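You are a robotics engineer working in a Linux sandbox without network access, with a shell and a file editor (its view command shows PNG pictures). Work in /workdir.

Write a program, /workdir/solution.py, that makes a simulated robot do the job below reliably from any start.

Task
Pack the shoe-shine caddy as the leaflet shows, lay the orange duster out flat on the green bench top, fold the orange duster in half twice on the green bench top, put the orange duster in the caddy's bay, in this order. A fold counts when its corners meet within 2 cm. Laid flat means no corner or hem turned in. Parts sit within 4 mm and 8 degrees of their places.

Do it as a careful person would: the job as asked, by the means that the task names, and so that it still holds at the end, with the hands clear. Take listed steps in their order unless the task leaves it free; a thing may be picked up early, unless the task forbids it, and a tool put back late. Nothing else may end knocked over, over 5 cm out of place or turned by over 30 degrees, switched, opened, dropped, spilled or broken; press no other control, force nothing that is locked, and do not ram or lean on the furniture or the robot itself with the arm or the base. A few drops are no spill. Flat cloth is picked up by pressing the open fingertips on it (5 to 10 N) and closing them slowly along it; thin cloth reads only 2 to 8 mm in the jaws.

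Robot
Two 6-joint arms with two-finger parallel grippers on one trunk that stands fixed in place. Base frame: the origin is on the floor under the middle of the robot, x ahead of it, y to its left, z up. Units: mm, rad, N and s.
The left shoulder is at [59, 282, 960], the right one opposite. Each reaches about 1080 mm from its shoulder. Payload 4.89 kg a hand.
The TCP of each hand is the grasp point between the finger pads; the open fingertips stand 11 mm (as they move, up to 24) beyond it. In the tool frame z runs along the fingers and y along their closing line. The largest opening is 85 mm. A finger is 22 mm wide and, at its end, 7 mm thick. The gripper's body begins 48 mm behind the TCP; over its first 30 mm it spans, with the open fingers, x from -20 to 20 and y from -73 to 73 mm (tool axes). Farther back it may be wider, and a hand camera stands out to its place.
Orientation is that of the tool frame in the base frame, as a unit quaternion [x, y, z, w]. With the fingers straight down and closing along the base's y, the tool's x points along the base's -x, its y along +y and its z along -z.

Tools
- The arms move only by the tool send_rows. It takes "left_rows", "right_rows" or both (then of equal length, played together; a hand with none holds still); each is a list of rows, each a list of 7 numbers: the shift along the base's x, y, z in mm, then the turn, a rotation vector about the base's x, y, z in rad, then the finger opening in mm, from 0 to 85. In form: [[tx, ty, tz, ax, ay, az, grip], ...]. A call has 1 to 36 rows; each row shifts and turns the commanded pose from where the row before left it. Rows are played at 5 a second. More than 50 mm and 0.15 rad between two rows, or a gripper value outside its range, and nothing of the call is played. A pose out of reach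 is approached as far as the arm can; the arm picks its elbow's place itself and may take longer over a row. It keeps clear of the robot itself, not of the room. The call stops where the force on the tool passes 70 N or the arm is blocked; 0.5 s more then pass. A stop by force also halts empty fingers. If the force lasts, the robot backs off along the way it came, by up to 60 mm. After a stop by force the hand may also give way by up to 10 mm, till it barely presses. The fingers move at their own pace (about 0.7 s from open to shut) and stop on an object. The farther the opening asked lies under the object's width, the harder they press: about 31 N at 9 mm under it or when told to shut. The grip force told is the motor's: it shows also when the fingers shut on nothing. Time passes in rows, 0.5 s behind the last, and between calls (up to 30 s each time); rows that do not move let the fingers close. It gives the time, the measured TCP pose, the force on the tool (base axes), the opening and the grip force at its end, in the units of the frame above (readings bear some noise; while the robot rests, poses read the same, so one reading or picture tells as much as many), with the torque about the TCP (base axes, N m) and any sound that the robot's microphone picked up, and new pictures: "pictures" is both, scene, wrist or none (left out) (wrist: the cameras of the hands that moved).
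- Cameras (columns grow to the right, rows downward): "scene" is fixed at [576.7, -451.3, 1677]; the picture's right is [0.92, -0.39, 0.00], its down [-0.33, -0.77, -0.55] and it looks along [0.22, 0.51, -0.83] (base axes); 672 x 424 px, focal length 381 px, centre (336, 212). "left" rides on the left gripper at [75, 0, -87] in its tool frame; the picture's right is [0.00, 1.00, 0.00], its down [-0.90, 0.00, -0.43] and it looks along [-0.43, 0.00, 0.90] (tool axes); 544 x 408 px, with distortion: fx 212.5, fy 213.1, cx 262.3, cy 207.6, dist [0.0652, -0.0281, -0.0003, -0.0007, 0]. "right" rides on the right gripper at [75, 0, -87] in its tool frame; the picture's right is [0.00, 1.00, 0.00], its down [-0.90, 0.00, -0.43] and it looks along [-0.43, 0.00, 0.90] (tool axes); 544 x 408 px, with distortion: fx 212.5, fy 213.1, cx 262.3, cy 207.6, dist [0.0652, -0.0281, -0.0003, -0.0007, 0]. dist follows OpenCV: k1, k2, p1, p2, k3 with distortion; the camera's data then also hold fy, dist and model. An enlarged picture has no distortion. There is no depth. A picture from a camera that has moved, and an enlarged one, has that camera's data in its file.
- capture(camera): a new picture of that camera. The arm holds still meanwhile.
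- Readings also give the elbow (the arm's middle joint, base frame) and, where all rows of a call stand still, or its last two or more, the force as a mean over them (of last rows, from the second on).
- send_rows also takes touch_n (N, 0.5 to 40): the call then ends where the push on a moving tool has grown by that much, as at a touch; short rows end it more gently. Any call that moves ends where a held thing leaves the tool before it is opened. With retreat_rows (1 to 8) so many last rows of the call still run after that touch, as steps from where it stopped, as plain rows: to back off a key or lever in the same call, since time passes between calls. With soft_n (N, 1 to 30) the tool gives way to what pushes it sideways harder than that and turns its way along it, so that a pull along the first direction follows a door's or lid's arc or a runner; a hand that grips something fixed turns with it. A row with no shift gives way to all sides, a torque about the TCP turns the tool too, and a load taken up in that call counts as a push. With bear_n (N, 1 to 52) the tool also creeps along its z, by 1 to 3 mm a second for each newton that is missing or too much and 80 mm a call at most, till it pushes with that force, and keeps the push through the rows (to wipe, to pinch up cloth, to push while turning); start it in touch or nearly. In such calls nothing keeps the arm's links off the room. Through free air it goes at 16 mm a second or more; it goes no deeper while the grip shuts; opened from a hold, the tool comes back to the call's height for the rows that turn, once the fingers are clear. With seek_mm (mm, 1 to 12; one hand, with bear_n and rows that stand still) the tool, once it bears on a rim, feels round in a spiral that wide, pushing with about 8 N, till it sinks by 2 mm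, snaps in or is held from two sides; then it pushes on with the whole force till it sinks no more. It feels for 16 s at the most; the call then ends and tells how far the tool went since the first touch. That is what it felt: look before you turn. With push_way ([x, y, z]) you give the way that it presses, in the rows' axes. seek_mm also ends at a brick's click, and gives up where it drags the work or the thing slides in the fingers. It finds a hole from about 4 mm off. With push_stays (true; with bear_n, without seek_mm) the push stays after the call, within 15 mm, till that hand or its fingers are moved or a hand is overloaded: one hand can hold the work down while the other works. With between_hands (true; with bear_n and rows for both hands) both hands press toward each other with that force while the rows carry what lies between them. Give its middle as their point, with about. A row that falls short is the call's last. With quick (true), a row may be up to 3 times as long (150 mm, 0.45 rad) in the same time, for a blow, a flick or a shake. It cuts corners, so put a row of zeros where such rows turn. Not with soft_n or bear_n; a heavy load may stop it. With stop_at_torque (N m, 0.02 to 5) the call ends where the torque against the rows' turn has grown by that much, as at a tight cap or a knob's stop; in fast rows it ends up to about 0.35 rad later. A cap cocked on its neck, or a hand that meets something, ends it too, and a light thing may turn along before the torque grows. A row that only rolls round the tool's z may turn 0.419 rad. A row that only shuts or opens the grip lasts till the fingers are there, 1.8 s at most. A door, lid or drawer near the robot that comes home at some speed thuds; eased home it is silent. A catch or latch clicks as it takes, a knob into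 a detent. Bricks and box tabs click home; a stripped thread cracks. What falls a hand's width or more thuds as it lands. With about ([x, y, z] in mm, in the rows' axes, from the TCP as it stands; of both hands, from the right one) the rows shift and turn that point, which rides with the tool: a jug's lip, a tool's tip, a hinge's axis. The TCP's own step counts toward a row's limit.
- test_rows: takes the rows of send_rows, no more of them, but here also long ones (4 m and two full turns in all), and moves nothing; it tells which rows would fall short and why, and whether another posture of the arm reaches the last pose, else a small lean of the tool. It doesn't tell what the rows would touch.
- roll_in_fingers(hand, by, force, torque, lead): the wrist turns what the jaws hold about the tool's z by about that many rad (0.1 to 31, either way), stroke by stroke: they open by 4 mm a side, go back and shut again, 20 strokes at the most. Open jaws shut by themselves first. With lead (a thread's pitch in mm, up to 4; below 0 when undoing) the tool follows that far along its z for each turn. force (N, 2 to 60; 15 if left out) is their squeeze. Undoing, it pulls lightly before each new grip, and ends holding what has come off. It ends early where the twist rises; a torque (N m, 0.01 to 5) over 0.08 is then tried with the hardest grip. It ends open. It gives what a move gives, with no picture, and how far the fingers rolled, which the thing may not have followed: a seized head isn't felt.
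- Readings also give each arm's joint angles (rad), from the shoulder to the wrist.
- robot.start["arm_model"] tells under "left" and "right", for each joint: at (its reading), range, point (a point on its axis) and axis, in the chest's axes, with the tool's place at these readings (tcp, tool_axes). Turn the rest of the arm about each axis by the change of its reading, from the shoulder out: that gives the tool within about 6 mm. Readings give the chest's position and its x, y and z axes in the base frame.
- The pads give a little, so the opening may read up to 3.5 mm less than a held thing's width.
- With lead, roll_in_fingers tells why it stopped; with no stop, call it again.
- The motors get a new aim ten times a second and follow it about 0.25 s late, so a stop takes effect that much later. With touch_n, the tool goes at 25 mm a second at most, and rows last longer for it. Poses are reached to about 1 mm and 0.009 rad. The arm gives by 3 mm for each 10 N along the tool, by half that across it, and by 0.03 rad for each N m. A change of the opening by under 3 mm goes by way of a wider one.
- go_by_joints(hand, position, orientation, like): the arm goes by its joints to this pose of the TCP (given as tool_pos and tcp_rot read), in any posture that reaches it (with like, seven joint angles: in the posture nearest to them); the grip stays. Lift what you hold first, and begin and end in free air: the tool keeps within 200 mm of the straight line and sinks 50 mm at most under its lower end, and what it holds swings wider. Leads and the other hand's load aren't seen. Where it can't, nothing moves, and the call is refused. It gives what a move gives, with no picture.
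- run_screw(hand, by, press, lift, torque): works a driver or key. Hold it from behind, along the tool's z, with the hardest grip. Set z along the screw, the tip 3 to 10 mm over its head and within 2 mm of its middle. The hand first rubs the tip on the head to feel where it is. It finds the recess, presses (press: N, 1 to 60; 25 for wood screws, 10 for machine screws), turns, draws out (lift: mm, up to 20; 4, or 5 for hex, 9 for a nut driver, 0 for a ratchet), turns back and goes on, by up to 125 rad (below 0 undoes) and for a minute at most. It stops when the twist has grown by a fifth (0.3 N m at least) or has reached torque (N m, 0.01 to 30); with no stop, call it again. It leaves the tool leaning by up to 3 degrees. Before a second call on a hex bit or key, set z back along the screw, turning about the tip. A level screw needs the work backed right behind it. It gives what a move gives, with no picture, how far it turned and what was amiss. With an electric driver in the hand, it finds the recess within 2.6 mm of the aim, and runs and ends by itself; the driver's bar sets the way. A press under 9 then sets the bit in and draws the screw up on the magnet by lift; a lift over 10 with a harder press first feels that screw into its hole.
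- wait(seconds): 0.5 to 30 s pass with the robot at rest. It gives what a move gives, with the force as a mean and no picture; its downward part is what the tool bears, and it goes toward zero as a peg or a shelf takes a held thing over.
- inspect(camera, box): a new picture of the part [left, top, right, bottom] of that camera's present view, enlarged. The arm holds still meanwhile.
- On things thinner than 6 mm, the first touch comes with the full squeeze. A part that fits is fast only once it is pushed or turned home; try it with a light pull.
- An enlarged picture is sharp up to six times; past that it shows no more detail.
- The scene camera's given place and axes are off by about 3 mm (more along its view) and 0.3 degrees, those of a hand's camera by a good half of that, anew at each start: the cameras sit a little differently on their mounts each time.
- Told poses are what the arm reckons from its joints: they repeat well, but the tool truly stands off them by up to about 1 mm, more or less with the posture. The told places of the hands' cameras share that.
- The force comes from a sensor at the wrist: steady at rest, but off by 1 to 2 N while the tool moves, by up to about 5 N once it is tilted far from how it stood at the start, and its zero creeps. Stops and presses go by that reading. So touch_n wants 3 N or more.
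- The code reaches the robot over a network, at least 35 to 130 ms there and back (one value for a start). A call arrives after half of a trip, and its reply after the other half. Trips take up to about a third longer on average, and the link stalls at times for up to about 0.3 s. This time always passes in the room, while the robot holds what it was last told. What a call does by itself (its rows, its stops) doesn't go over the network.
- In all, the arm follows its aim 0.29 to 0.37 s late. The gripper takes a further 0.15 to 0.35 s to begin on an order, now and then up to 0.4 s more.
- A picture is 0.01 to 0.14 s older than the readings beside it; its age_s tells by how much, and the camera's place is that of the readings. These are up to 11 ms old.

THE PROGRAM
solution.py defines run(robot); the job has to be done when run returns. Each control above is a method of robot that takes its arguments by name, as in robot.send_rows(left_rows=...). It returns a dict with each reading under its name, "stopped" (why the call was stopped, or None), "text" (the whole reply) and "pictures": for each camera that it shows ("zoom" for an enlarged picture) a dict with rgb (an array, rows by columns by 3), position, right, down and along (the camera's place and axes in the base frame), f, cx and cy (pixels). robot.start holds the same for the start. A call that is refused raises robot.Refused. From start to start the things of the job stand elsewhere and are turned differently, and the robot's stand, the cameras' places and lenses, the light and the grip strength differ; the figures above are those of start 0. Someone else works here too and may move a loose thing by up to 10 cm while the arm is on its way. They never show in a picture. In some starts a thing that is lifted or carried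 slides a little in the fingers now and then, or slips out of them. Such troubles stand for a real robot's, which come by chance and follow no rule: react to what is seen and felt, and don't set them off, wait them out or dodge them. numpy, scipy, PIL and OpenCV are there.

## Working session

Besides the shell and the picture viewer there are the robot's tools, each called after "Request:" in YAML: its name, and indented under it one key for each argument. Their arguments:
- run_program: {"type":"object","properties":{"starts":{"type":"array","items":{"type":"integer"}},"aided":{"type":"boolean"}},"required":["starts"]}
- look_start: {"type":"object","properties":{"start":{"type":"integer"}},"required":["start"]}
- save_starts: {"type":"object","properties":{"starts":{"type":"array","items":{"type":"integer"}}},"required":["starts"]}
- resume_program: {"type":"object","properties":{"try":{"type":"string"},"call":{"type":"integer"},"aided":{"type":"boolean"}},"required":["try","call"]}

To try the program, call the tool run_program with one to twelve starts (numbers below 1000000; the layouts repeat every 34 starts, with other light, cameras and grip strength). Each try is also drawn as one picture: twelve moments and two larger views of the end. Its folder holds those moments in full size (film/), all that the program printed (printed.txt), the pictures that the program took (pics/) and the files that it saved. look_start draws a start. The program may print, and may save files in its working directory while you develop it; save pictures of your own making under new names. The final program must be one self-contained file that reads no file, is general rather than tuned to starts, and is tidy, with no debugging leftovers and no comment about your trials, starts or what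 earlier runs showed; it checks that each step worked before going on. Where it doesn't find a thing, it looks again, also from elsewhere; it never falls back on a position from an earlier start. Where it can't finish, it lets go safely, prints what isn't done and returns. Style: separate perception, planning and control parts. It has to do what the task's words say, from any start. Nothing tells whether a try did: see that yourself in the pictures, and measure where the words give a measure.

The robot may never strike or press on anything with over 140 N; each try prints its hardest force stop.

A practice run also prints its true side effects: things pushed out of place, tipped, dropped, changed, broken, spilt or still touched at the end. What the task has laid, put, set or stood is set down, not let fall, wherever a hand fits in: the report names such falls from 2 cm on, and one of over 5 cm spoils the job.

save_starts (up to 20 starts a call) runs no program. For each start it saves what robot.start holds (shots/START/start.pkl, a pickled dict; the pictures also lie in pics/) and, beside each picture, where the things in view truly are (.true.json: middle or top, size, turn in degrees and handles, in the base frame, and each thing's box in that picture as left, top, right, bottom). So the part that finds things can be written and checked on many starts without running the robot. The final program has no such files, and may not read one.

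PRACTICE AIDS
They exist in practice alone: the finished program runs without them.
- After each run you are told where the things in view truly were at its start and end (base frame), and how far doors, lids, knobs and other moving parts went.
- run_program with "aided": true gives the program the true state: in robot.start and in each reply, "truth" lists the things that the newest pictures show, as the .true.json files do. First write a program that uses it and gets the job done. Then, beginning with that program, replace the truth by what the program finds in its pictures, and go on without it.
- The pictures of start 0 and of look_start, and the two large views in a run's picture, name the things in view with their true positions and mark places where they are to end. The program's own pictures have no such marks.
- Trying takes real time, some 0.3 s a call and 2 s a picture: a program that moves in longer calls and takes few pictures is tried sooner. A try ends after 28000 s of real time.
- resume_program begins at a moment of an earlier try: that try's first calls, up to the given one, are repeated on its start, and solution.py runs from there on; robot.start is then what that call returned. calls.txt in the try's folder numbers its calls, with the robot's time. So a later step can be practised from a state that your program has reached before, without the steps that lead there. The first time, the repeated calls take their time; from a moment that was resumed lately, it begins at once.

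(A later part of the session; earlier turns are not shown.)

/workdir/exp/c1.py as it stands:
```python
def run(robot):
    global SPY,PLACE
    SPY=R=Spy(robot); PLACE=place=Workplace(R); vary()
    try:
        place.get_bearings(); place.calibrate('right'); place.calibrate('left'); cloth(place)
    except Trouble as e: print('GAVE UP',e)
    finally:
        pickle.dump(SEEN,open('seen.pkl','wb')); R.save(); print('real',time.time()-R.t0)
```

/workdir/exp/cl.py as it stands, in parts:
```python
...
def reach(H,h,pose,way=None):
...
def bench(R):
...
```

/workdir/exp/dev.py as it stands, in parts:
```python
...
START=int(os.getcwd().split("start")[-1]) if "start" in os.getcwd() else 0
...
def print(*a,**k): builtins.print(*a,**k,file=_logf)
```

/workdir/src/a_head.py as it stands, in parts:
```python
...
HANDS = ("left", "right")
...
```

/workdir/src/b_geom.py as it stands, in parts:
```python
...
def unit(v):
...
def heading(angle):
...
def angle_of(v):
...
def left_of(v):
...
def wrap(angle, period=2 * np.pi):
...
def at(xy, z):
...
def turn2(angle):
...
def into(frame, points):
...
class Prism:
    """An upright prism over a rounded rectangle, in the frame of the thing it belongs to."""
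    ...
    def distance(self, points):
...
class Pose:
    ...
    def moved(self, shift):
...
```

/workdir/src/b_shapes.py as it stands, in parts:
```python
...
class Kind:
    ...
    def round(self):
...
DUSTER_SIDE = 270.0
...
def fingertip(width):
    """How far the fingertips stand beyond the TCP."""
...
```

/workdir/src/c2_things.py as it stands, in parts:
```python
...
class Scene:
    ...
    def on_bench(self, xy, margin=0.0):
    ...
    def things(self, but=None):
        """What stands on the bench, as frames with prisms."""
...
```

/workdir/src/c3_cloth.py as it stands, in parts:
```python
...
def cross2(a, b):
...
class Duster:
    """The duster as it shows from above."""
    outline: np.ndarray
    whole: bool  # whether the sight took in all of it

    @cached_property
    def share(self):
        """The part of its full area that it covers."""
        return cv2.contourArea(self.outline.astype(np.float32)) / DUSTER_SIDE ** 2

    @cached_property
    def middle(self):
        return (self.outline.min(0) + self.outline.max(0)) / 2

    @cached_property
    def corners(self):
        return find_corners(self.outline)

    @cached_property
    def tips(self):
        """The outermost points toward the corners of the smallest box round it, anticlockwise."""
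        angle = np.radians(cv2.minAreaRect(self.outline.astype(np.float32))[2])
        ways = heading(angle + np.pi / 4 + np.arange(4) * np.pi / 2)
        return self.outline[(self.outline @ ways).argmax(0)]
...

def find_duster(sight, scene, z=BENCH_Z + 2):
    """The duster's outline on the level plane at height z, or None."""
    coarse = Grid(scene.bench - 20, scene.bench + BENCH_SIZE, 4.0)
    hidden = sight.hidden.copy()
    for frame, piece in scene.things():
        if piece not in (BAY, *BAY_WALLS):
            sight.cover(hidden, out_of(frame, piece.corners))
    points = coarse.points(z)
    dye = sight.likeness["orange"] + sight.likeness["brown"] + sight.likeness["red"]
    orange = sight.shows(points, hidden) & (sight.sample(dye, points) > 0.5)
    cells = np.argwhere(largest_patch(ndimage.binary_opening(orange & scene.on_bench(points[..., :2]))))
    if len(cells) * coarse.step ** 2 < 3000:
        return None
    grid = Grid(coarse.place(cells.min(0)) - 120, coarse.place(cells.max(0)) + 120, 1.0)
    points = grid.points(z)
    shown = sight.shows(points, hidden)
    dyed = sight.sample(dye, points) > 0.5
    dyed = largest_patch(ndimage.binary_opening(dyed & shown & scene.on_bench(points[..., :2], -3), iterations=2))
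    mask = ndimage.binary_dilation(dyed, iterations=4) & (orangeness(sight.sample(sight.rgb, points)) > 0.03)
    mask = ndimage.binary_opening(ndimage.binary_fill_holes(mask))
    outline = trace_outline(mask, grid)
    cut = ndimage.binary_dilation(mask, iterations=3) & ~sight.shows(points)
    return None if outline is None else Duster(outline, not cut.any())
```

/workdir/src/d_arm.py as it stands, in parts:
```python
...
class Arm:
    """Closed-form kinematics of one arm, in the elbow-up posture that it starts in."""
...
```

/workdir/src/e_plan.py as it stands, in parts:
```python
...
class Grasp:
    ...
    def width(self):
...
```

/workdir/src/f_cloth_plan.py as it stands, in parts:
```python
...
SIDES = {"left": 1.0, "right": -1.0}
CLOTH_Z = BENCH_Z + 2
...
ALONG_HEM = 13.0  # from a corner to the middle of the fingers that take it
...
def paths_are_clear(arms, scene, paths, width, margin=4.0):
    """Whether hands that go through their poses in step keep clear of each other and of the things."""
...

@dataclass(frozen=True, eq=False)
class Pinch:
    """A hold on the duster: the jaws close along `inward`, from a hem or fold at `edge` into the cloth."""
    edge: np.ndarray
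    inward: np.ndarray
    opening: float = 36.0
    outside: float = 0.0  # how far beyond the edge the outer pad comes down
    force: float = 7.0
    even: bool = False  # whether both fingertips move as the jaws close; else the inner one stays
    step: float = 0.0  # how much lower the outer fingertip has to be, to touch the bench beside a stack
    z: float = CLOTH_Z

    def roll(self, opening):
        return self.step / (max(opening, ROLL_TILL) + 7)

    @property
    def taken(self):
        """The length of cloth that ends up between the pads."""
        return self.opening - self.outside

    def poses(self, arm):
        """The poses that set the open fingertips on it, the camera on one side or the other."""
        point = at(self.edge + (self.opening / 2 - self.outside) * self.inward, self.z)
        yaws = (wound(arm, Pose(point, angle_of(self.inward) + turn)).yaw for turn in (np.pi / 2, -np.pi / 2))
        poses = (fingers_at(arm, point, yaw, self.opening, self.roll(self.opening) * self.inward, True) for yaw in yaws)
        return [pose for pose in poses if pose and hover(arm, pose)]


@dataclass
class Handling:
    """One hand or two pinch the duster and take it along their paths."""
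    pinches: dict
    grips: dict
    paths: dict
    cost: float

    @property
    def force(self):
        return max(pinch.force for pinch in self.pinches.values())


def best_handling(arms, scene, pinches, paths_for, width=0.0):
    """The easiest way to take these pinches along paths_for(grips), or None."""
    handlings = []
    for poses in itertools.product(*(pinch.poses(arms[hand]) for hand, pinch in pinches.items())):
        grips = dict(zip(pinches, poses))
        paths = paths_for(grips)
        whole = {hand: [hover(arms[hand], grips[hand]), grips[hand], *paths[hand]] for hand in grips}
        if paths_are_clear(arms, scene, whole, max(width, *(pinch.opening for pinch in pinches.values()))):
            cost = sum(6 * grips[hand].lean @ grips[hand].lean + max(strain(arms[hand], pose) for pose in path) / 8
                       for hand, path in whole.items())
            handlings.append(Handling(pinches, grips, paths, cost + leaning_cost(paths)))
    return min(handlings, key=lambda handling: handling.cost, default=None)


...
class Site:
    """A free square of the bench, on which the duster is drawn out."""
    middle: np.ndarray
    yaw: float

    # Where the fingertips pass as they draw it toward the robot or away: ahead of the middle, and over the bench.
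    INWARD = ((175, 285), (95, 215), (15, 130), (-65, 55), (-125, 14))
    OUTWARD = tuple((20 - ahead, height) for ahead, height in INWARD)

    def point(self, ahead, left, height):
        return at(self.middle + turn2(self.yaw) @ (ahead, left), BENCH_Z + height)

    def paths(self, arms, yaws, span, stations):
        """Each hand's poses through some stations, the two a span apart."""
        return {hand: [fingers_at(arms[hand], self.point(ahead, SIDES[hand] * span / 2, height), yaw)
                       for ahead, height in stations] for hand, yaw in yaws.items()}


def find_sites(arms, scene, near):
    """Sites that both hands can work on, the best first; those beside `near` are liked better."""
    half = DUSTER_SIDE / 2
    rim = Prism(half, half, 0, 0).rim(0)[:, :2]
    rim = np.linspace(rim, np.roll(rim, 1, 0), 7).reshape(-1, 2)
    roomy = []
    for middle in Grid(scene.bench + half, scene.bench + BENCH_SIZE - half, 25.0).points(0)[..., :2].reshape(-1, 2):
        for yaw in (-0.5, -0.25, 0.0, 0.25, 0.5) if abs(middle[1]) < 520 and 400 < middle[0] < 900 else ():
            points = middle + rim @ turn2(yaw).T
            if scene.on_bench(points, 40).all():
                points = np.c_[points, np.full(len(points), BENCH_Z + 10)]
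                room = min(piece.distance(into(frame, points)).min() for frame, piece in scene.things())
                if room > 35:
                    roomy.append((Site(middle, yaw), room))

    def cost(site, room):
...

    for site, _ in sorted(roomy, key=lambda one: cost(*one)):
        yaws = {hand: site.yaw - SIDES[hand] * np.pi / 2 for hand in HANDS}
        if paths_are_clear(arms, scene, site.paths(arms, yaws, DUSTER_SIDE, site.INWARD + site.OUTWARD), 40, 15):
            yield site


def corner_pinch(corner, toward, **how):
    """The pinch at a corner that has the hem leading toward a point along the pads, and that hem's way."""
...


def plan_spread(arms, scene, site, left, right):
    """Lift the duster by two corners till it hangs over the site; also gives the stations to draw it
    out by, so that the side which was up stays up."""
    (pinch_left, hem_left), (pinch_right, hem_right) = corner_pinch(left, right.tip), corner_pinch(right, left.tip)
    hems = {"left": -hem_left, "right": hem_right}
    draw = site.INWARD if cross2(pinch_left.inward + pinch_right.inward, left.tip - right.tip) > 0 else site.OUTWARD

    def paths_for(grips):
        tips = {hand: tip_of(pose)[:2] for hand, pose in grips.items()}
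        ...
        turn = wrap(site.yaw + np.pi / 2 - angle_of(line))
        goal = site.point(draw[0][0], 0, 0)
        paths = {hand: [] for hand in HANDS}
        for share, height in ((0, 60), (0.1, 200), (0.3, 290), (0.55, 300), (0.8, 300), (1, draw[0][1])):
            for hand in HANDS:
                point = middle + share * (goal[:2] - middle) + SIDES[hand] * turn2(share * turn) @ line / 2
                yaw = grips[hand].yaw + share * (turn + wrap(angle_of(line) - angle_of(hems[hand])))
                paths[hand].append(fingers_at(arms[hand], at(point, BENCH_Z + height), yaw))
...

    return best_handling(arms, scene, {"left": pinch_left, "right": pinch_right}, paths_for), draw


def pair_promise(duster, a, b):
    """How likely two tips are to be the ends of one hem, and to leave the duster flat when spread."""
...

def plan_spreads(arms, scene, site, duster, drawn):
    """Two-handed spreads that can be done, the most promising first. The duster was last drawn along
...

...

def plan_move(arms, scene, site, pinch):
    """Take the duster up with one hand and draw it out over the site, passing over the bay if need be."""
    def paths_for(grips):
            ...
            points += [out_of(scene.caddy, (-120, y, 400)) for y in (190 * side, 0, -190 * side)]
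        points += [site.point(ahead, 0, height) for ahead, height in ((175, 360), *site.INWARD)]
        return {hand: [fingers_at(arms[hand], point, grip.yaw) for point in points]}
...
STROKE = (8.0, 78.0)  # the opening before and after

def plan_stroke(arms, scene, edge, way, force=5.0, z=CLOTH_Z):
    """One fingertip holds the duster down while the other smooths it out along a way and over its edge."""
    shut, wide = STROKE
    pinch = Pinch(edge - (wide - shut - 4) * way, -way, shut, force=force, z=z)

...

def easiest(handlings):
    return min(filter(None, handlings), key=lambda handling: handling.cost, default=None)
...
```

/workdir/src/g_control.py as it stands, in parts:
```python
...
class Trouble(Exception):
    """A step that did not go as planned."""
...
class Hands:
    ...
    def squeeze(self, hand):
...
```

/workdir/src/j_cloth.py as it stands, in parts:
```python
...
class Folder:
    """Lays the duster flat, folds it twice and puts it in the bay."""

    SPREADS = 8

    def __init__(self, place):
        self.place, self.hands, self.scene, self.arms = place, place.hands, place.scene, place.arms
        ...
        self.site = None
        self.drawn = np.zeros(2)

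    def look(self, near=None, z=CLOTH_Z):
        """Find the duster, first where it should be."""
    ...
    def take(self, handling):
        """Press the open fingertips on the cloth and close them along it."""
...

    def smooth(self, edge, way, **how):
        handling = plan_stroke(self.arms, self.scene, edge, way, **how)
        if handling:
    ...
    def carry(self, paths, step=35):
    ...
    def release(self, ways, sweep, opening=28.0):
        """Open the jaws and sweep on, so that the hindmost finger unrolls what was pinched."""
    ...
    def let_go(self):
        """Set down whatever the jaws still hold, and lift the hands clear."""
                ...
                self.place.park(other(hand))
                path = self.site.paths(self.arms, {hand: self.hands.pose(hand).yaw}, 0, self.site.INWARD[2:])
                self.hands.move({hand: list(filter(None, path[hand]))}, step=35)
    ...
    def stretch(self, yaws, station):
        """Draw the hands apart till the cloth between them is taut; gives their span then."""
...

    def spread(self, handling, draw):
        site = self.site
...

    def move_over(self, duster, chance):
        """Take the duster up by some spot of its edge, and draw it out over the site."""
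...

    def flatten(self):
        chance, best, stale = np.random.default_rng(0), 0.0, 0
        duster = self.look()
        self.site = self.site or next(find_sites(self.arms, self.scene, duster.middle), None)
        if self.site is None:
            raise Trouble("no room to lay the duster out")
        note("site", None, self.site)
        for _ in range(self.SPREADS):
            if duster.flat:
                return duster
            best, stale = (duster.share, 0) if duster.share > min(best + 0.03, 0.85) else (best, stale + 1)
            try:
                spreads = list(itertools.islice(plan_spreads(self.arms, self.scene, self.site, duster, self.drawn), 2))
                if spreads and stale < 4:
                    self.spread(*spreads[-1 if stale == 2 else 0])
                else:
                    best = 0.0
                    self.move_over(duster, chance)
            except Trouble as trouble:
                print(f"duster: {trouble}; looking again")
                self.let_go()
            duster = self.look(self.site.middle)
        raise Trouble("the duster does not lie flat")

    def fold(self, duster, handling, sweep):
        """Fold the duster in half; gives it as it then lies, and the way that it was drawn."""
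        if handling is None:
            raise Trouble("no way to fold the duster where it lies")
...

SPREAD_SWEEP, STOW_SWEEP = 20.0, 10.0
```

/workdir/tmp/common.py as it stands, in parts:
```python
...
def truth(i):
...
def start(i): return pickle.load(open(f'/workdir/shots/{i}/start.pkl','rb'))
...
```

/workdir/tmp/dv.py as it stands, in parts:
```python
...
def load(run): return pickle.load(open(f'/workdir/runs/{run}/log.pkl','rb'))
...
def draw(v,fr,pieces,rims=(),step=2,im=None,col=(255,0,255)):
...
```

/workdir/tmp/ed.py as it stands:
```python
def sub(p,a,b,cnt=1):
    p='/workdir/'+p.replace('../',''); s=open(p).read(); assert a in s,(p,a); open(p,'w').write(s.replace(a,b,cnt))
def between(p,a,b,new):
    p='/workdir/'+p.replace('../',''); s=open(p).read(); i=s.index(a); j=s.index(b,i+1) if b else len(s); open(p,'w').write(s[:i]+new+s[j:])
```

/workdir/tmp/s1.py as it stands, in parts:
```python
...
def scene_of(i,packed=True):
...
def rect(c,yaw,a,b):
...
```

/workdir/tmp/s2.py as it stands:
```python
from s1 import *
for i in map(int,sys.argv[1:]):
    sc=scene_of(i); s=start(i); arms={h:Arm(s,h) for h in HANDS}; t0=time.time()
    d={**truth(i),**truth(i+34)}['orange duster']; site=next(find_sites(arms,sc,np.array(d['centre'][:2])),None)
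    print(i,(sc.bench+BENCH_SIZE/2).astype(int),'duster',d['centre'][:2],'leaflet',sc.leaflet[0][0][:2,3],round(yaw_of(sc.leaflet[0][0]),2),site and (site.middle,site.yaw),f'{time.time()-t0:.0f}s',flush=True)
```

```bash
cd /workdir/tmp; cat > s3.py <<'E'
from s1 import *
i=int(sys.argv[1]); sc=scene_of(i); s=start(i); arms={h:Arm(s,h) for h in HANDS}
print(sc.bench,sc.caddy[:2,3],sc.leaflet)
for m,yaw in [((835,-260),.5),((835,-285),.5),((810,-285),.5),((810,-260),.25),((785,-260),.0),((785,-235),.0),((810,465),-.5),((785,440),-.25),((785,415),0)]:
    site=Site(np.array(m,float),yaw); yaws={h:yaw-SIDES[h]*np.pi/2 for h in HANDS}
    rim=Prism(135,135,0,0).rim(0)[:,:2]; rim=np.linspace(rim,np.roll(rim,1,0),7).reshape(-1,2); pts=m+rim@turn2(yaw).T; P=np.c_[pts,np.full(len(pts),750)]
    print(m,yaw,sc.on_bench(pts,40).all(),round(min(p.distance(into(f,P)).min() for f,p in sc.things())),[int(paths_are_clear(arms,sc,site.paths(arms,yaws,270,[st]),40,15)) for st in site.INWARD+site.OUTWARD],
      {h:[int(p is not None) for p in P] for h,P in site.paths(arms,yaws,270,site.INWARD+site.OUTWARD).items()})
E
python3 s3.py 8
```

```text
[ 575. -495.] [795.  90.] [(array([[   0.89,    0.  ,    0.46, 1035.  ],
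       [   0.  ,    1.  ,    0.  ,  140.  ],
       [  -0.46,    0.  ,    0.89,  740.  ],
       [   0.  ,    0.  ,    0.  ,    1.  ]]), Prism(half_length=np.float64(45.0), half_width=np.float64(213.0), low=0, high=305, rounding=0.0, middle=(np.float64(45.0), np.float64(0.0)))), (array([[   1.,    0.,    0., 1035.],
       [   0.,    1.,    0.,  140.],
       [   0.,    0.,    1.,  740.],
       [   0.,    0.,    0.,    1.]]), Prism(half_length=np.float64(52.5), half_width=np.float64(213.0), low=0, high=170, rounding=0.0, middle=(np.float64(147.5), np.float64(0.0))))]
(835, -260) 0.5 True 47 [1, 1, 1, 1, 1, 0, 1, 1, 1, 1] {'left': [1, 1, 1, 1, 1, 1, 1, 1, 1, 1], 'right': [1, 1, 1, 1, 1, 1, 1, 1, 1, 1]}
(835, -285) 0.5 False 72 [1, 1, 1, 1, 0, 0, 1, 1, 1, 1] {'left': [1, 1, 1, 1, 1, 1, 1, 1, 1, 1], 'right': [1, 1, 1, 1, 1, 1, 1, 1, 1, 1]}
(810, -285) 0.5 False 72 [1, 1, 1, 1, 0, 0, 1, 1, 1, 1] {'left': [1, 1, 1, 1, 1, 1, 1, 1, 1, 1], 'right': [1, 1, 1, 1, 1, 1, 1, 1, 1, 1]}
(810, -260) 0.25 True 66 [1, 1, 1, 1, 1, 0, 0, 1, 1, 1] {'left': [1, 1, 1, 1, 1, 1, 1, 1, 1, 1], 'right': [1, 1, 1, 1, 1, 1, 1, 1, 1, 1]}
(785, -260) 0.0 True 95 [1, 1, 1, 1, 0, 0, 0, 1, 1, 0] {'left': [1, 1, 1, 1, 1, 1, 1, 1, 1, 1], 'right': [1, 1, 1, 1, 1, 1, 1, 1, 1, 1]}
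(785, -235) 0.0 True 70 [1, 1, 1, 1, 0, 0, 0, 1, 1, 1] {'left': [1, 1, 1, 1, 1, 1, 1, 1, 1, 1], 'right': [1, 1, 1, 1, 1, 1, 1, 1, 1, 1]}
(810, 465) -0.5 True 72 [1, 1, 1, 1, 1, 1, 1, 1, 1, 0] {'left': [1, 1, 1, 1, 1, 1, 1, 1, 1, 1], 'right': [1, 1, 1, 1, 1, 1, 1, 1, 1, 1]}
(785, 440) -0.25 True 66 [0, 1, 1, 1, 1, 1, 1, 1, 1, 0] {'left': [1, 1, 1, 1, 1, 1, 1, 1, 1, 1], 'right': [0, 1, 1, 1, 1, 1, 1, 1, 1, 0]}
(785, 415) 0 True 70 [0, 1, 1, 1, 1, 1, 1, 1, 1, 0] {'left': [1, 1, 1, 1, 1, 1, 1, 1, 1, 1], 'right': [0, 1, 1, 1, 1, 1, 1, 1, 1, 0]}
```

```bash
cd /workdir; python3 tmp/top.py 7 200 023_start1:-7: 023_start4:-7: 023_start5:-7: 023_start6:-7: 023_start2:-7: 023_start3:-7: ; for s in 1 4 5 6 2 3; do grep -c seen runs/023_start$s/dev.txt; done; cat runs/025_start3/dev.txt | head -20
```

```text
13
13
13
1
13
1
[2 183] seen share 1.02/0.99 top 769 [275 272 270 266 379 386] flat  0:0.9 2:0.8 1:0.7 3:0.3
z [ 0 28  0  2] sides [266 264 275 268]
[10 199] seen share 1.04/1.0 top 765 [273 279 277 271 391 386] flat  2:1.0 1:0.7 0:0.6 3:0.6
z [ 0 24  0  2] sides [273 269 275 272]
[16 216] closed w5.2 g4 F9 w3.6 g7 F8
[17 218] closed w2.3 g34 F3 w2.9 g5 F3
[18 220] closed w2.3 g34 F0 w2.9 g4 F0
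[19 221] closed w2.3 g34 F-0 w2.9 g5 F0
[19 221] pinched l:3 r:2 w2.3 g34 lean0.0 w2.9 g5 lean0.0
[20 226] laid l w2.3 F[ 0.7 -0.4  0.2] r w2.9 F[0.1 0.7 2.5]
[25 238] seen share 0.47/0.46 top 759 [283 120 274 118 303 303]   -:0.5 0:0.4 -:0.3 1:0.3 2:0.1
FOLD1 along -45 side 1 up 7 | along 41 side 2 up 4
[39 267] seen share 0.54/0.53 top 760 [282 138 279 137 311 313]   3:0.8 2:0.7 -:0.6 -:0.3
IRONED along 10 side -2 up 19 | along 17 side -3 up 7
[47 286] seen share 0.54/0.53 top 759 [278 138 283 138 311 314]   2:0.8 3:0.8 -:0.5 -:0.3
IRONED along 12 side -1 up 18 | along 18 side -3 up 7
[52 295] closed w3.2 g13 F11
[53 297] closed w3.2 g13 F4
[53 297] pinched l:- w3.2 g13 lean0.0
[54 301] laid l w3.2 F[1.4 0.8 2.7]
```

View /workdir/tmp/a.png

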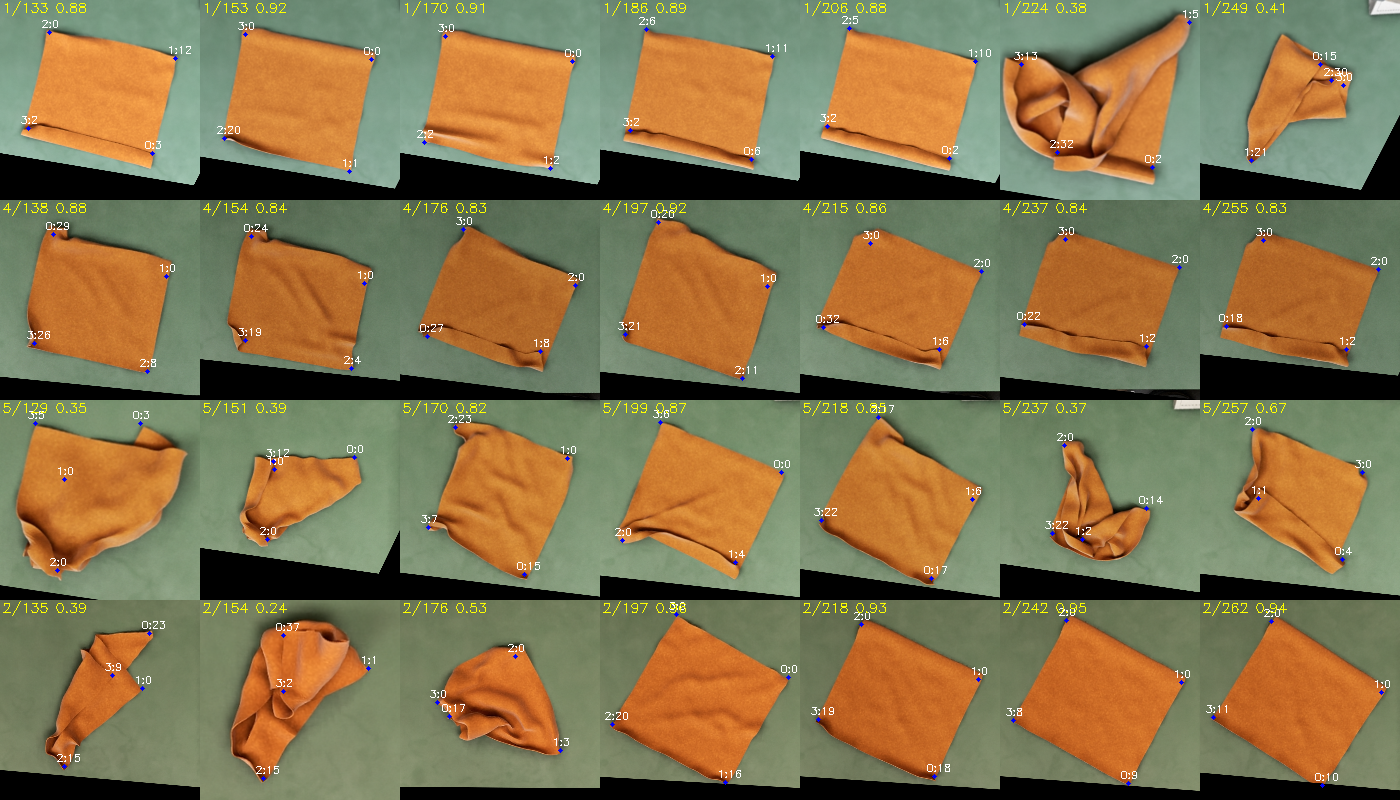

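```bash
cd /workdir/tmp; cp -r ../src src_before_flip; python3 - <<'E'
from ed import *
between('src/c3_cloth.py','''    @cached_property
    def tips''','''    @property
    def sides''','''    @cached_property
    def yaws(self):
        """The ways out of the four sides of the smallest box round it."""
        return np.radians(cv2.minAreaRect(self.outline.astype(np.float32))[2]) + np.arange(4) * np.pi / 2

    @cached_property
    def tips(self):
        """The outermost points toward the corners of that box, anticlockwise."""
        return self.outline[(self.outline @ heading(self.yaws + np.pi / 4)).argmax(0)]

''')
between('src/c3_cloth.py','''    @property
    def flat''','''def find_duster''','''    @property
    def open(self):
        """Whether it lies spread out, but for its hems and corners."""
        return self.share > 0.78 and self.sides.min() > 0.7 * DUSTER_SIDE and self.sides.max() < DUSTER_SIDE + 25

    @cached_property
    def flaws(self):
        """How far each hem and each corner may be turned in. A box too short is laid to both its ends."""
        flaws = []
        for yaw in self.yaws:
            local = self.outline @ turn2(yaw)
            low, high = local.min(0), local.max(0)
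            rim = max(high[0], low[0] + DUSTER_SIDE)
            stations = np.linspace(low[1] + 18, high[1] - 18, 4)
            depths = np.array([rim - local[np.abs(local[:, 1] - y) < 4, 0].max() for y in stations])
            spots = [(turn2(yaw) @ (rim, y), depth) for y, depth in zip(stations, depths) if depth > 4]
            flaws.append(Flaw(heading(yaw), depths[1:3].max(), spots))
            depth = (high.sum() - local.sum(1).max()) / np.sqrt(2)
            flaws.append(Flaw(heading(yaw + np.pi / 4), depth, [(turn2(yaw) @ high, depth)]))
        return flaws

    @property
    def turned_in(self):
        return max(flaw.depth for flaw in self.flaws) if self.open else np.inf


''')
sub('src/c3_cloth.py','''
@dataclass
class Duster:''','''@dataclass
class Flaw:
    """A hem or corner that falls short of the full square."""
    way: np.ndarray  # out of the square
    depth: float
    spots: list  # points of the square's rim, each with the depth there


@dataclass
class Duster:''')
between('src/f_cloth_plan.py','    # Where the fingertips pass','    def point','''    # Where the fingertips pass as they draw it toward the robot: ahead of the middle, and over the bench.
    DRAW = ((175, 285), (95, 215), (15, 130), (-65, 55), (-125, 14))

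''')
sub('src/f_cloth_plan.py','site.INWARD + site.OUTWARD','site.DRAW')
sub('src/f_cloth_plan.py','*site.INWARD','*site.DRAW')
between('src/f_cloth_plan.py','def corner_pinch','def plan_spread(','''STYLE = dict(diagonal=False, sweep=25.0, bias=0.0, force=5.0)


def corner_pinch(corner, toward):
    """The pinch at a corner that has the hem leading toward a point along the pads, and that hem's way."""
    hems = [turn2(turn) @ corner.inward for turn in (np.pi / 4, -np.pi / 4)]
    inward, along = sorted(hems, key=lambda hem: hem @ (toward - corner.tip))
    if corner.before @ corner.after > 0.5 or corner.score < 0.15:
        along = left_of(corner.inward) * np.sign(left_of(corner.inward) @ (toward - corner.tip))
        return Pinch(corner.tip, corner.inward, opening=44.0), along
    if STYLE["diagonal"]:
        return Pinch(corner.tip, corner.inward, opening=40.0), along
    return Pinch(corner.tip + ALONG_HEM * along, inward), along


''')
between('src/f_cloth_plan.py','    """Lift the duster by two corners','    (pinch_left','''    """Lift the duster by two corners till it hangs over the site."""
''')
sub('src/f_cloth_plan.py','''    draw = site.INWARD if cross2(pinch_left.inward + pinch_right.inward, left.tip - right.tip) > 0 else site.OUTWARD
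''','')
sub('src/f_cloth_plan.py','site.point(draw[0][0], 0, 0)','site.point(site.DRAW[0][0], 0, 0)')
sub('src/f_cloth_plan.py','(1, draw[0][1])','(1, site.DRAW[0][1])')
sub('src/f_cloth_plan.py','paths_for), draw','paths_for)')
between('src/f_cloth_plan.py','def plan_spreads','def plan_move','''def plan_spreads(arms, scene, site, duster):
    """Two-handed spreads that can be done, the most promising first. The far corners are liked best:
    they trailed in the last spread, and to draw the duster out by them turns it over."""
    def promise(a, b):
        trailing = np.clip(((a.tip + b.tip) / 2 - duster.middle) @ heading(site.yaw) / 130, -1, 1)
        return pair_promise(duster, a, b) * (1 + 0.4 * unit(a.tip - b.tip) @ across) * (8.0 if duster.open else 2.0) ** trailing

    across = left_of(heading(site.yaw))
    pairs = [(a, b) for a, b in itertools.permutations(duster.corners[:8], 2)
             if unit(a.tip - b.tip) @ across > -0.3 and promise(a, b) > 0]
    pairs.sort(key=lambda pair: -promise(*pair))
    return filter(None, (plan_spread(arms, scene, site, *pair) for pair in pairs[:24]))


''')
sub('src/f_cloth_plan.py','def plan_stroke(arms, scene, edge, way, force=5.0, z=CLOTH_Z):','def plan_stroke(arms, scene, edge, way):')
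sub('src/f_cloth_plan.py','force=force, z=z)','force=STYLE["force"], step=STYLE["bias"])')
sub('src/j_cloth.py','''        self.drawn = np.zeros(2)
''','')
sub('src/j_cloth.py','''    def smooth(self, edge, way, **how):
        handling = plan_stroke(self.arms, self.scene, edge, way, **how)''','''    def smooth(self, edge, way):
        handling = plan_stroke(self.arms, self.scene, edge, way)''')
sub('src/j_cloth.py','self.site.INWARD[2:]','self.site.DRAW[2:]')
between('src/j_cloth.py','    def spread(self','    def move_over','''    def spread(self, handling):
        site = self.site
        self.take(handling)
        self.carry(handling.paths)
        yaws = {hand: path[-1].yaw for hand, path in handling.paths.items()}
        span = self.stretch(yaws, site.DRAW[0])
        for narrower in np.arange(0, span, 20):
            paths = site.paths(self.arms, yaws, span - narrower, site.DRAW)
            if paths_are_clear(self.arms, self.scene, paths, 30):
                self.carry(paths)
                self.release({hand: -heading(site.yaw) for hand in HANDS}, STYLE["sweep"])
                return
        raise Trouble("no room to draw the duster out")

    def smooth_out(self, duster):
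        """Wipe out the hems and corners that are turned in on top, the near ones first."""
        tried = []
        while duster.open and len(tried) < 8:
            flaws = [flaw for flaw in duster.flaws if flaw.depth > self.FLAT
                     and all(flaw.way @ old.way < 0.9 or flaw.depth < old.depth - 3 for old in tried)]
            if not flaws:
                break
            flaw = max(flaws, key=lambda flaw: flaw.depth - 4 * flaw.way @ heading(self.site.yaw))
            tried.append(flaw)
            note("flaw", None, flaw, self.site)
            for rim, depth in flaw.spots:
                self.smooth(rim - max(2 * depth - 45, 0) * flaw.way, flaw.way)
            duster = self.look(duster.middle)
        return duster

''')
between('src/j_cloth.py','    def flatten','    def fold(','''    def flatten(self):
        chance, best, stale = np.random.default_rng(0), 0.0, 0
        duster = self.look()
        self.site = self.site or next(find_sites(self.arms, self.scene, duster.middle), None)
        if self.site is None:
            raise Trouble("no room to lay the duster out")
        note("site", None, self.site)
        for _ in range(self.SPREADS):
            best, stale = (duster.share, 0) if duster.share > min(best + 0.03, 0.85) else (best, stale + 1)
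            try:
                note("spread", None, duster)
                spreads = list(itertools.islice(plan_spreads(self.arms, self.scene, self.site, duster), 2))
                if spreads and stale < 4:
                    self.spread(spreads[-1 if stale == 2 else 0])
                else:
                    best = 0.0
                    self.move_over(duster, chance)
                duster = self.smooth_out(self.look(self.site.middle))
            except Trouble as trouble:
                print(f"duster: {trouble}; looking again")
                self.let_go()
                duster = self.look(self.site.middle)
            if duster.turned_in <= self.FLAT and note("flat"):
                return duster
        raise Trouble("the duster does not lie flat")

''')
sub('src/j_cloth.py','    SPREADS = 8\n','    SPREADS = 8\n    FLAT = 7.0  # how far a hem or corner may fall short\n')
sub('src/j_cloth.py','SPREAD_SWEEP, STOW_SWEEP = 20.0, 10.0','STOW_SWEEP = 10.0')
E
cd ..; cat > exp/c0.py <<'E'
SPY=PLACE=None; SEEN=[]; VERB=0; RNG=np.random.default_rng(START); VARY=None; GOON=False
np.set_printoptions(precision=1,suppress=True,linewidth=200)
def own(): return np.array(SPY.truth['orange duster']['own_corners'])
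def which(p):
    d=np.linalg.norm(own()[:,:2]-p[:2],axis=1); return f'{d.argmin()}' if d.min()<22 else '-'
def ints(a): return np.round(a).astype(int).tolist()
def note(tag,part=None,*a):
    R=SPY; H=PLACE.hands; head=f"[{R.n} {R.last['clock']:.0f}] {tag}"
    if tag=='seen':
        d=a[0]; t=R.truth['orange duster']; C=own(); SEEN.append((R.n,d.outline,t,PLACE.hands.mounts))
        if d.open: x=f"in {d.turned_in:.0f} true {ints(np.linalg.norm(C-np.roll(C,-1,0),axis=1)-270)} z {ints(C[:,2]-741)}"
        else: x=(str(ints(np.r_[d.sides,d.diagonals])) if hasattr(note,'f') else '')+' '.join(f'{which(k.tip)}:{k.score:.1f}' for k in d.corners[:4])
        print(head,f"{d.share:.2f}/{t['lies_open']}",x,'' if d.whole else 'CUT')
    elif tag=='plan': note.plan=' '.join(f"{h[0]}:{which(p.edge)}" for h,p in a[0].pinches.items())
    elif tag=='pinched': print(head,note.plan,*[f"w{H.width(h)} g{H.squeeze(h):.0f}" for h,p in a[0].pinches.items()])
    elif tag=='closed' and VERB: print(head,*[f"w{H.width(h)} g{H.squeeze(h):.0f} F{H.force(h)[2]:.0f}" for h in a[0].pinches])
    elif tag=='laid': print(head,*[f"{h[0]} w{H.width(h)} F{H.force(h)}" for h in a[0].pinches])
    elif tag=='site': print(head,a[0].middle,a[0].yaw)
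    elif tag=='flaw': print('    wipe',f"{np.degrees(wrap(angle_of(a[0].way)-a[1].yaw)):.0f}deg",ints([d for _,d in a[0].spots]))
    elif tag=='spread' and VARY: VARY(a[0])
    elif tag=='flat': print('FLAT'); return not GOON
def gaps(way):
    C=own(); pairs=min(([(0,1),(2,3)],[(0,3),(1,2)]),key=lambda ps:sum(np.linalg.norm(C[i]-C[j]) for i,j in ps))
    out=[]
    for i,j in sorted(pairs,key=lambda p:-C[p[0],1]):
        v=(C[i]-C[j])*np.sign(C[i,2]-C[j,2]+1e-3); out.append(f'along {v[:2]@way:.0f} side {v[:2]@left_of(way):.0f} up {v[2]:.0f}')
    return ' | '.join(out)
def spreadof(): C=own(); return f'corner spread {np.linalg.norm(C[:,None]-C,axis=2).max():.0f}'
E
cat > exp/v.py <<'E'
def vary():
    global VARY,GOON
    GOON=True; STYLE.update(diagonal=bool(START%2),sweep=[0.,25.][START//2%2],bias=[0,-.8,-.4][START%3],force=5.); print(STYLE)
def cloth(place): Folder(place).flatten()
E
./mk.sh exp/c0.py exp/v.py exp/c1.py; cd tmp; python3 s2.py 0 1 2 3 4 5 6 7 8 9 > s2a.txt & python3 s2.py 10 11 12 13 14 15 16 17 18 19 > s2b.txt; wait; cat s2a.txt s2b.txt | sed 's/duster.*(array/ /'
```

```text
built
0 [980 200]  ([ 860., -260.]), 0.5) 0s
1 [630   0]  ([560., 340.]), -0.25) 1s
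2 [930 100]  ([810., 365.]), -0.5) 1s
3 [780  50]  ([635., 315.]), -0.25) 1s
4 [730 100]  ([585., 365.]), -0.25) 1s
5 [880  50]  ([760., 315.]), -0.5) 1s
6 [580 150]  ([510., 390.]), -0.25) 2s
7 [830  50]  ([710., 315.]), -0.5) 1s
8 [930 200]  ([ 785., -260.]), 0.25) 0s
9 [630 100]  ([535., 365.]), -0.25) 1s
10 [830 100]  ([710., 365.]), -0.5) 1s
11 [980   0]  ([860., 265.]), -0.5) 0s
12 [580 150]  ([460., 390.]), 0.0) 2s
13 [930 150]  ([810., 415.]), -0.5) 1s
14 [880 100]  ([760., 365.]), -0.5) 1s
15 [930  50]  ([810., 315.]), -0.5) 1s
16 [780  50]  ([635., 315.]), -0.25) 1s
17 [780 150]  ([660., 415.]), -0.5) 1s
18 [930 100]  ([810., 365.]), -0.5) 1s
19 [830 100]  ([710., 365.]), -0.5) 1s
```

```bash
cd /workdir/tmp; cat > s4.py <<'E'
from s1 import *
if len(sys.argv)==1:
  for r in ('024_start1','024_start5','024_start12','024_start2','023_start1'):
    for n,o,t,m in pickle.load(open(f'../runs/{r}/seen.pkl','rb')):
        d=Duster(o,True)
        if d.open: print(r,n,t['lies_open'],np.round([f.depth for f in d.flaws]).astype(int))
for i in map(int,sys.argv[1:]):
    sc=scene_of(i); s=start(i); arms={h:Arm(s,h) for h in HANDS}; t0=time.time()
    d={**truth(i),**truth(i+34)}['orange duster']; site=next(find_sites(arms,sc,np.array(d['centre'][:2])),None)
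    D=rect(site.middle,site.yaw,250,250); out=''
    for f in sorted(D.flaws,key=lambda f:(angle_of(f.way)-site.yaw+.1)%(2*np.pi)):
        for rim,dep in f.spots: h=plan_stroke(arms,sc,rim,f.way); out+=next(iter(h.grips))[0] if h else '-'
        out+=' '
    D=rect(site.middle,site.yaw,270,270); h=next(plan_spreads(arms,sc,site,D),None)
    print(i,out,h and [np.round(turn2(-site.yaw)@(p.edge-site.middle)) for p in h.pinches.values()],f'{time.time()-t0:.0f}s',flush=True)
E
python3 s4.py; python3 s4.py 0 1 2 3 4 5 6 7 8 9 > s2a.txt & python3 s4.py 10 11 12 13 14 15 16 17 18 19 > s2b.txt; wait; cat s2a.txt s2b.txt
```

```text
024_start1 61 0.98 [ 2 22  2  4  2 10  4  1]
024_start1 78 0.96 [ 7 27  2  4  2  4  7  4]
024_start1 105 0.89 [ 2 38 20  5  6 12 19  2]
024_start1 122 0.84 [ 5 40 21  4  4 20 25  3]
024_start1 138 0.82 [ 7 33 45 11  5  2 30  2]
024_start5 61 0.86 [12  7 18 16  6  4 19 35]
024_start5 80 0.98 [ 4  7  2  4  4 25  6  3]
024_start5 99 0.97 [ 5 10 11  2  7 25  3  3]
024_start5 119 0.99 [ 3  6  2  4  5 24  4  2]
024_start5 138 0.99 [ 3  9  2  5  5 24  4  3]
024_start5 158 0.99 [ 3 10  2  5  5 25  5  3]
024_start5 177 0.96 [ 6  9 12  3  7 24  1  3]
024_start12 72 0.85 [ 2 11  5 11 10 46 22  7]
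024_start12 90 0.9 [ 5 10  1  6  5 48 30  1]
024_start12 107 0.98 [ 1 10  4  4  3 20 10  2]
024_start12 124 0.99 [ 4 11  4  4  5 18  5  2]
024_start12 131 0.99 [ 1 11  6  4  2 18  8  2]
024_start12 149 0.95 [ 2  4  6  2  4 20 10  3]
024_start2 61 0.99 [ 3 14  2  5  1  6  1  1]
024_start2 78 1.0 [ 4 11  0  4  1  9  2  5]
023_start1 63 0.85 [ 3 35 40  3 14 16 15  1]
023_start1 81 0.91 [ 4  2 17 12  5  2 20 12]
023_start1 99 0.93 [ 3  1 16 14  4  3 16  9]
023_start1 116 0.9 [ 2  6 19 15  7  2 21  9]
023_start1 133 0.88 [ 5  5 29  2  2  5 31 10]
023_start1 153 0.92 [ 6 13 17  2  4  3 18  7]
023_start1 170 0.91 [ 4 13 24 10  4  3 20  6]
023_start1 186 0.89 [ 1  6 29  1  4  5 26  2]
023_start1 206 0.88 [ 1  3 31  2  3  3 31  2]
0 --rr r rrrr r rrrr r rrrr -  [array([-135.,  122.]), array([-135., -122.])] 1s
1 llll l llll l llll l llll l  [array([135., 122.]), array([ 135., -122.])] 2s
2 llll l llll l llll l llll l  [array([135., 122.]), array([ 135., -122.])] 1s
3 llll l llll l llll l llll l  [array([135., 122.]), array([ 135., -122.])] 2s
4 llll l llll l llll l llll l  [array([135., 122.]), array([ 135., -122.])] 2s
5 llll l llll l llll l llll l  [array([135., 122.]), array([ 135., -122.])] 1s
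6 llll l llll l llll l llll l  [array([135., 122.]), array([ 135., -122.])] 2s
7 llll l llll l llll l llll l  [array([135., 122.]), array([ 135., -122.])] 2s
8 rrrr r rrrl r lrrr r rrrr r  [array([135., 122.]), array([ 135., -122.])] 1s
9 llll l llll l llll l llll l  [array([135., 122.]), array([ 135., -122.])] 2s
10 llll l llll l llll l llll l  [array([135., 122.]), array([ 135., -122.])] 2s
11 ll-- - llll l llll l llll l  [array([-135.,  122.]), array([-135., -122.])] 1s
12 llll l llll l l-ll l llll l  [array([135., 122.]), array([ 135., -122.])] 2s
13 llll l llll l llll l llll l  [array([-135.,  122.]), array([-135., -122.])] 1s
14 llll l llll l llll l llll l  [array([135., 122.]), array([ 135., -122.])] 1s
15 llll l llll l llll l llll l  [array([135., 122.]), array([ 135., -122.])] 1s
16 llll l llll l llll l llll l  [array([135., 122.]), array([ 135., -122.])] 2s
17 llll l llll l llll l llll l  [array([135., 122.]), array([ 135., -122.])] 2s
18 llll l llll l llll l llll l  [array([135., 122.]), array([ 135., -122.])] 1s
19 llll l llll l llll l llll l  [array([135., 122.]), array([ 135., -122.])] 2s
```

```bash
cd /workdir/tmp; python3 - <<'E'
from ed import *
between('src/c3_cloth.py','''    @cached_property
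    def flaws''','''    @property
    def turned_in''','''    def reach(self, yaw, across):
        """Where the outline begins and ends along a way, on a line so far to its left."""
        local = self.outline @ turn2(yaw)
        along = local[np.abs(local[:, 1] - across) < 4, 0]
        return along.min(), along.max()

    @cached_property
    def flaws(self):
        """How far each hem and each corner may be turned in. What a width lacks is laid to both its ends."""
        flaws, hems = [], []
        for yaw in self.yaws:
            across = self.outline @ left_of(heading(yaw))
            stations = np.linspace(across.min() + 18, across.max() - 18, 4)
            spans = np.array([self.reach(yaw, y) for y in stations])
            depths = DUSTER_SIDE - np.ptp(spans, axis=1)
            rim = np.c_[spans[:, 0] + DUSTER_SIDE, stations] @ turn2(yaw).T
            flaws.append(Flaw(heading(yaw), depths[1:3].max(), [spot for spot in zip(rim, depths) if spot[1] > 4]))
            hems.append(np.c_[spans[1:3, 1], stations[1:3]] @ turn2(yaw).T)
        for yaw, (a, b), (c, d) in zip(self.yaws + np.pi / 4, hems, np.roll(hems, -1, 0)):
            corner = a + (b - a) * cross2(c - a, d - c) / cross2(b - a, d - c)
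            depth = np.linalg.norm(self.outline - corner, axis=1).min()
            flaws.append(Flaw(heading(yaw), depth, [(corner, depth)]))
        return flaws

''')
between('src/f_cloth_plan.py','def corner_pinch','    def paths_for(grips):','''def corner_pinches(corner, toward):
    """Pinches at a corner, each with the way of the hem that leads from it toward a point."""
    if corner.before @ corner.after > 0.5 or corner.score < 0.15:
        along = left_of(corner.inward) * np.sign(left_of(corner.inward) @ (toward - corner.tip))
        return [(Pinch(corner.tip, corner.inward, opening=44.0), along)]
    hems = [turn2(turn) @ corner.inward for turn in (np.pi / 4, -np.pi / 4)]
    inward, along = sorted(hems, key=lambda hem: hem @ (toward - corner.tip))
    pinches = [Pinch(corner.tip + ALONG_HEM * along, inward), Pinch(corner.tip, corner.inward, opening=40.0)]
    if STYLE["diagonal"]:
        pinches.reverse()
    return [(pinch, along) for pinch in pinches + [Pinch(corner.tip + ALONG_HEM * inward, along)]]


def plan_spread(arms, scene, site, left, right):
    """Lift the duster by two corners till it hangs over the site."""
    pinches, hems = {}, {}
    for hand, corner, second in (("left", left, right), ("right", right, left)):
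        within_reach = [one for one in corner_pinches(corner, second.tip) if one[0].poses(arms[hand])]
        if not within_reach:
            return None
        pinches[hand], hems[hand] = within_reach[0]

''')
sub('src/f_cloth_plan.py','angle_of(hems[hand])','angle_of(-SIDES[hand] * hems[hand])')
sub('src/f_cloth_plan.py','{"left": pinch_left, "right": pinch_right}, paths_for','pinches, paths_for')
between('src/f_cloth_plan.py','def plan_stroke','def easiest','''def plan_stroke(arms, scene, edge, outward):
    """One fingertip holds the duster down while the other smooths it out and over its edge, aslant if need be."""
    shut, wide = STROKE

    def handling(hand, way):
        pinch = Pinch(edge - (wide - shut - 4) * way, -way, shut, force=STYLE["force"], step=STYLE["bias"])
        return best_handling(arms, scene, {hand: pinch}, lambda grips: {
            hand: [grips[hand].moved(at((wide - shut) / 2 * way, fingertip(wide) - fingertip(shut)))]}, wide)

    handlings = (easiest(handling(hand, turn2(slant) @ outward) for hand in HANDS) for slant in (0, 0.4, -0.4, 0.8, -0.8))
    return next(filter(None, handlings), None)


''')
E
python3 s4.py; python3 s4.py 0 8 2 12 > s2a.txt & python3 s4.py 11 13 18 > s2b.txt; wait; cat s2a.txt s2b.txt
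```

```text
024_start1 61 0.98 [ 0 -2  0 -2 22  3  2  1]
024_start1 78 0.96 [-4  8 -4  8 22  1  1  5]
024_start1 105 0.89 [-2 21 -2 21 31  7  2  6]
024_start1 122 0.84 [ 2 26  2 26 29  9  3  7]
024_start1 138 0.82 [-4 46 -4 46 36  3  1  2]
024_start5 61 0.86 [14 32 14 32  8 11 13 22]
024_start5 80 0.98 [-1 -1 -1 -1  1  4 15  3]
024_start5 99 0.97 [-1  8 -1  8  4 14 15  2]
024_start5 119 0.99 [-2 -3 -2 -3  1  7 15  1]
024_start5 138 0.99 [-2 -3 -2 -3  5  9 15  1]
024_start5 158 0.99 [-2 -3 -2 -3  6  7 15  1]
024_start5 177 0.96 [-2 11 -2 11  3 15 15  1]
024_start12 72 0.85 [11 27 11 27 11  3 18 24]
024_start12 90 0.9 [-3 27 -3 27  5  6  7 17]
024_start12 107 0.98 [-4  0 -4  0  4  4  8  4]
024_start12 124 0.99 [-3 -2 -3 -2  3  6  7  2]
024_start12 131 0.99 [-3 -2 -3 -2  3  6  7  2]
024_start12 149 0.95 [-4 12 -4 12  0  1  7  2]
024_start2 61 0.99 [-2 -2 -2 -2 12  6  4  1]
024_start2 78 1.0 [-6 -3 -6 -3  9  3  6  3]
023_start1 63 0.85 [ 0 41  0 41  8  2  4  1]
023_start1 81 0.91 [-4 20 -4 20  4  6  1  4]
023_start1 99 0.93 [-3 18 -3 18  1  7  1  3]
023_start1 116 0.9 [-2 24 -2 24  3 13  1  2]
023_start1 133 0.88 [-4 34 -4 34  0  0  8  4]
023_start1 153 0.92 [-4 20 -4 20  7  0  0  1]
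023_start1 170 0.91 [-5 26 -5 26  4 13  1  2]
023_start1 186 0.89 [-4 30 -4 30  1  0  2  2]
023_start1 206 0.88 [-4 32 -4 32  1  1  1  3]
0 rrrr r rrrr r rrrr r rrrr r  [array([135., 122.]), array([ 122., -135.])] 1s
8 rrrr r rrrl r lrrr r rrrr r  [array([135., 122.]), array([ 135., -122.])] 1s
2 llll l llll l llll l llll l  [array([135., 122.]), array([ 135., -122.])] 1s
12 llll l llll l lrll l llll l  [array([135., 122.]), array([ 135., -122.])] 2s
11 llll l llll l llll l llll l  [array([122., 135.]), array([ 135., -122.])] 1s
13 llll l llll l llll l llll l  [array([-135.,  122.]), array([-135., -122.])] 1s
18 llll l llll l llll l llll l  [array([135., 122.]), array([ 135., -122.])] 1s
```

```bash
cd /workdir/tmp; python3 - <<'E'
from ed import *
between('src/c3_cloth.py','''        flaws, hems = [], []''','''        for yaw in self.yaws:''','''        flaws = []
''')
between('src/c3_cloth.py','''            hems.append(''','''        return flaws''','''        for yaw in self.yaws + np.pi / 4:
            chord = (self.outline @ heading(yaw)).max() - 20
            low, high = self.reach(yaw - np.pi / 2, chord)
            depth = (high - low) / 2 - 20
            flaws.append(Flaw(heading(yaw), depth, [(turn2(yaw) @ (chord + 20 + depth, -(low + high) / 2), depth)]))
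''')
sub('src/c3_cloth.py','np.abs(local[:, 1] - across) < 4','np.abs(local[:, 1] - across) < 0.8')
E
python3 s4.py; cat > s5.py <<'E'
from s1 import *
i=13; sc=scene_of(i); s=start(i); arms={h:Arm(s,h) for h in HANDS}
site=Site(np.array([810.,415]),-.5); D=rect(site.middle,site.yaw,270,270)
far=sorted(D.corners,key=lambda c:-c.tip@heading(site.yaw))[:2]; l,r=sorted(far,key=lambda c:-c.tip[1])
for h,c,o in (('left',l,r),('right',r,l)): print(h,c.tip,[len(p.poses(arms[h])) for p,_ in corner_pinches(c,o.tip)])
old=paths_are_clear
def paths_are_clear(arms,scene,paths,w,margin=4.):
    print([int(old(arms,scene,{h:[p[i]] for h,p in paths.items()},w)) for i in range(len(paths['left']))],{h:[int(q is not None) for q in p] for h,p in paths.items()}); return old(arms,scene,paths,w,margin)
print(plan_spread(arms,sc,site,l,r))
E
python3 s5.py
```

```text
024_start1 61 0.98 [ 0 -2  0 -2 21  4  5 -1]
024_start1 78 0.96 [-3  8 -3  8 22  3  2  0]
024_start1 105 0.89 [-1 22 -1 22 29  0  2  2]
024_start1 122 0.84 [ 3 27  3 27 26  3  4  0]
024_start1 138 0.82 [-4 46 -4 46 28  1 -1 -1]
024_start5 61 0.86 [15 33 15 33 -8  6  2 20]
024_start5 80 0.98 [-1 -1 -1 -1  2  2 17  0]
024_start5 99 0.97 [-1 10 -1 10  0  3 18  1]
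024_start5 119 0.99 [-2 -2 -2 -2  3  3 17  0]
024_start5 138 0.99 [-2 -2 -2 -2  5  4 17  0]
024_start5 158 0.99 [-1 -3 -1 -3  6  4 18  0]
024_start5 177 0.96 [-1 13 -1 13  2  3 18  1]
024_start12 72 0.85 [12 28 12 28  5 -1 15  4]
024_start12 90 0.9 [-3 29 -3 29  5  5  3  0]
024_start12 107 0.98 [-3  0 -3  0  3  3  9  0]
024_start12 124 0.99 [-3 -1 -3 -1  3  4  9  0]
024_start12 131 0.99 [-3 -1 -3 -1  3  3  9  0]
024_start12 149 0.95 [-4 13 -4 13  2  1  9  0]
024_start2 61 0.99 [-2 -2 -2 -2  7  4  4  0]
024_start2 78 1.0 [-6 -3 -6 -3  7  3  7  3]
023_start1 63 0.85 [ 0 42  0 42  3 -3  5 -1]
023_start1 81 0.91 [-4 20 -4 20  0  6  1  5]
023_start1 99 0.93 [-3 18 -3 18 -1  7  1  5]
023_start1 116 0.9 [-2 24 -2 24 -1  6  1  4]
023_start1 133 0.88 [-4 35 -4 35  0  0  4  1]
023_start1 153 0.92 [-4 20 -4 20  2  0  1  4]
023_start1 170 0.91 [-5 26 -5 26  5  3  2  4]
023_start1 186 0.89 [-4 30 -4 30  2 -1  2 -2]
023_start1 206 0.88 [-4 32 -4 32  1 -1  2 -1]
left [993.2  468.75] [2, 2, 2]
right [863.75 231.8 ] [0, 0, 0]
None
```

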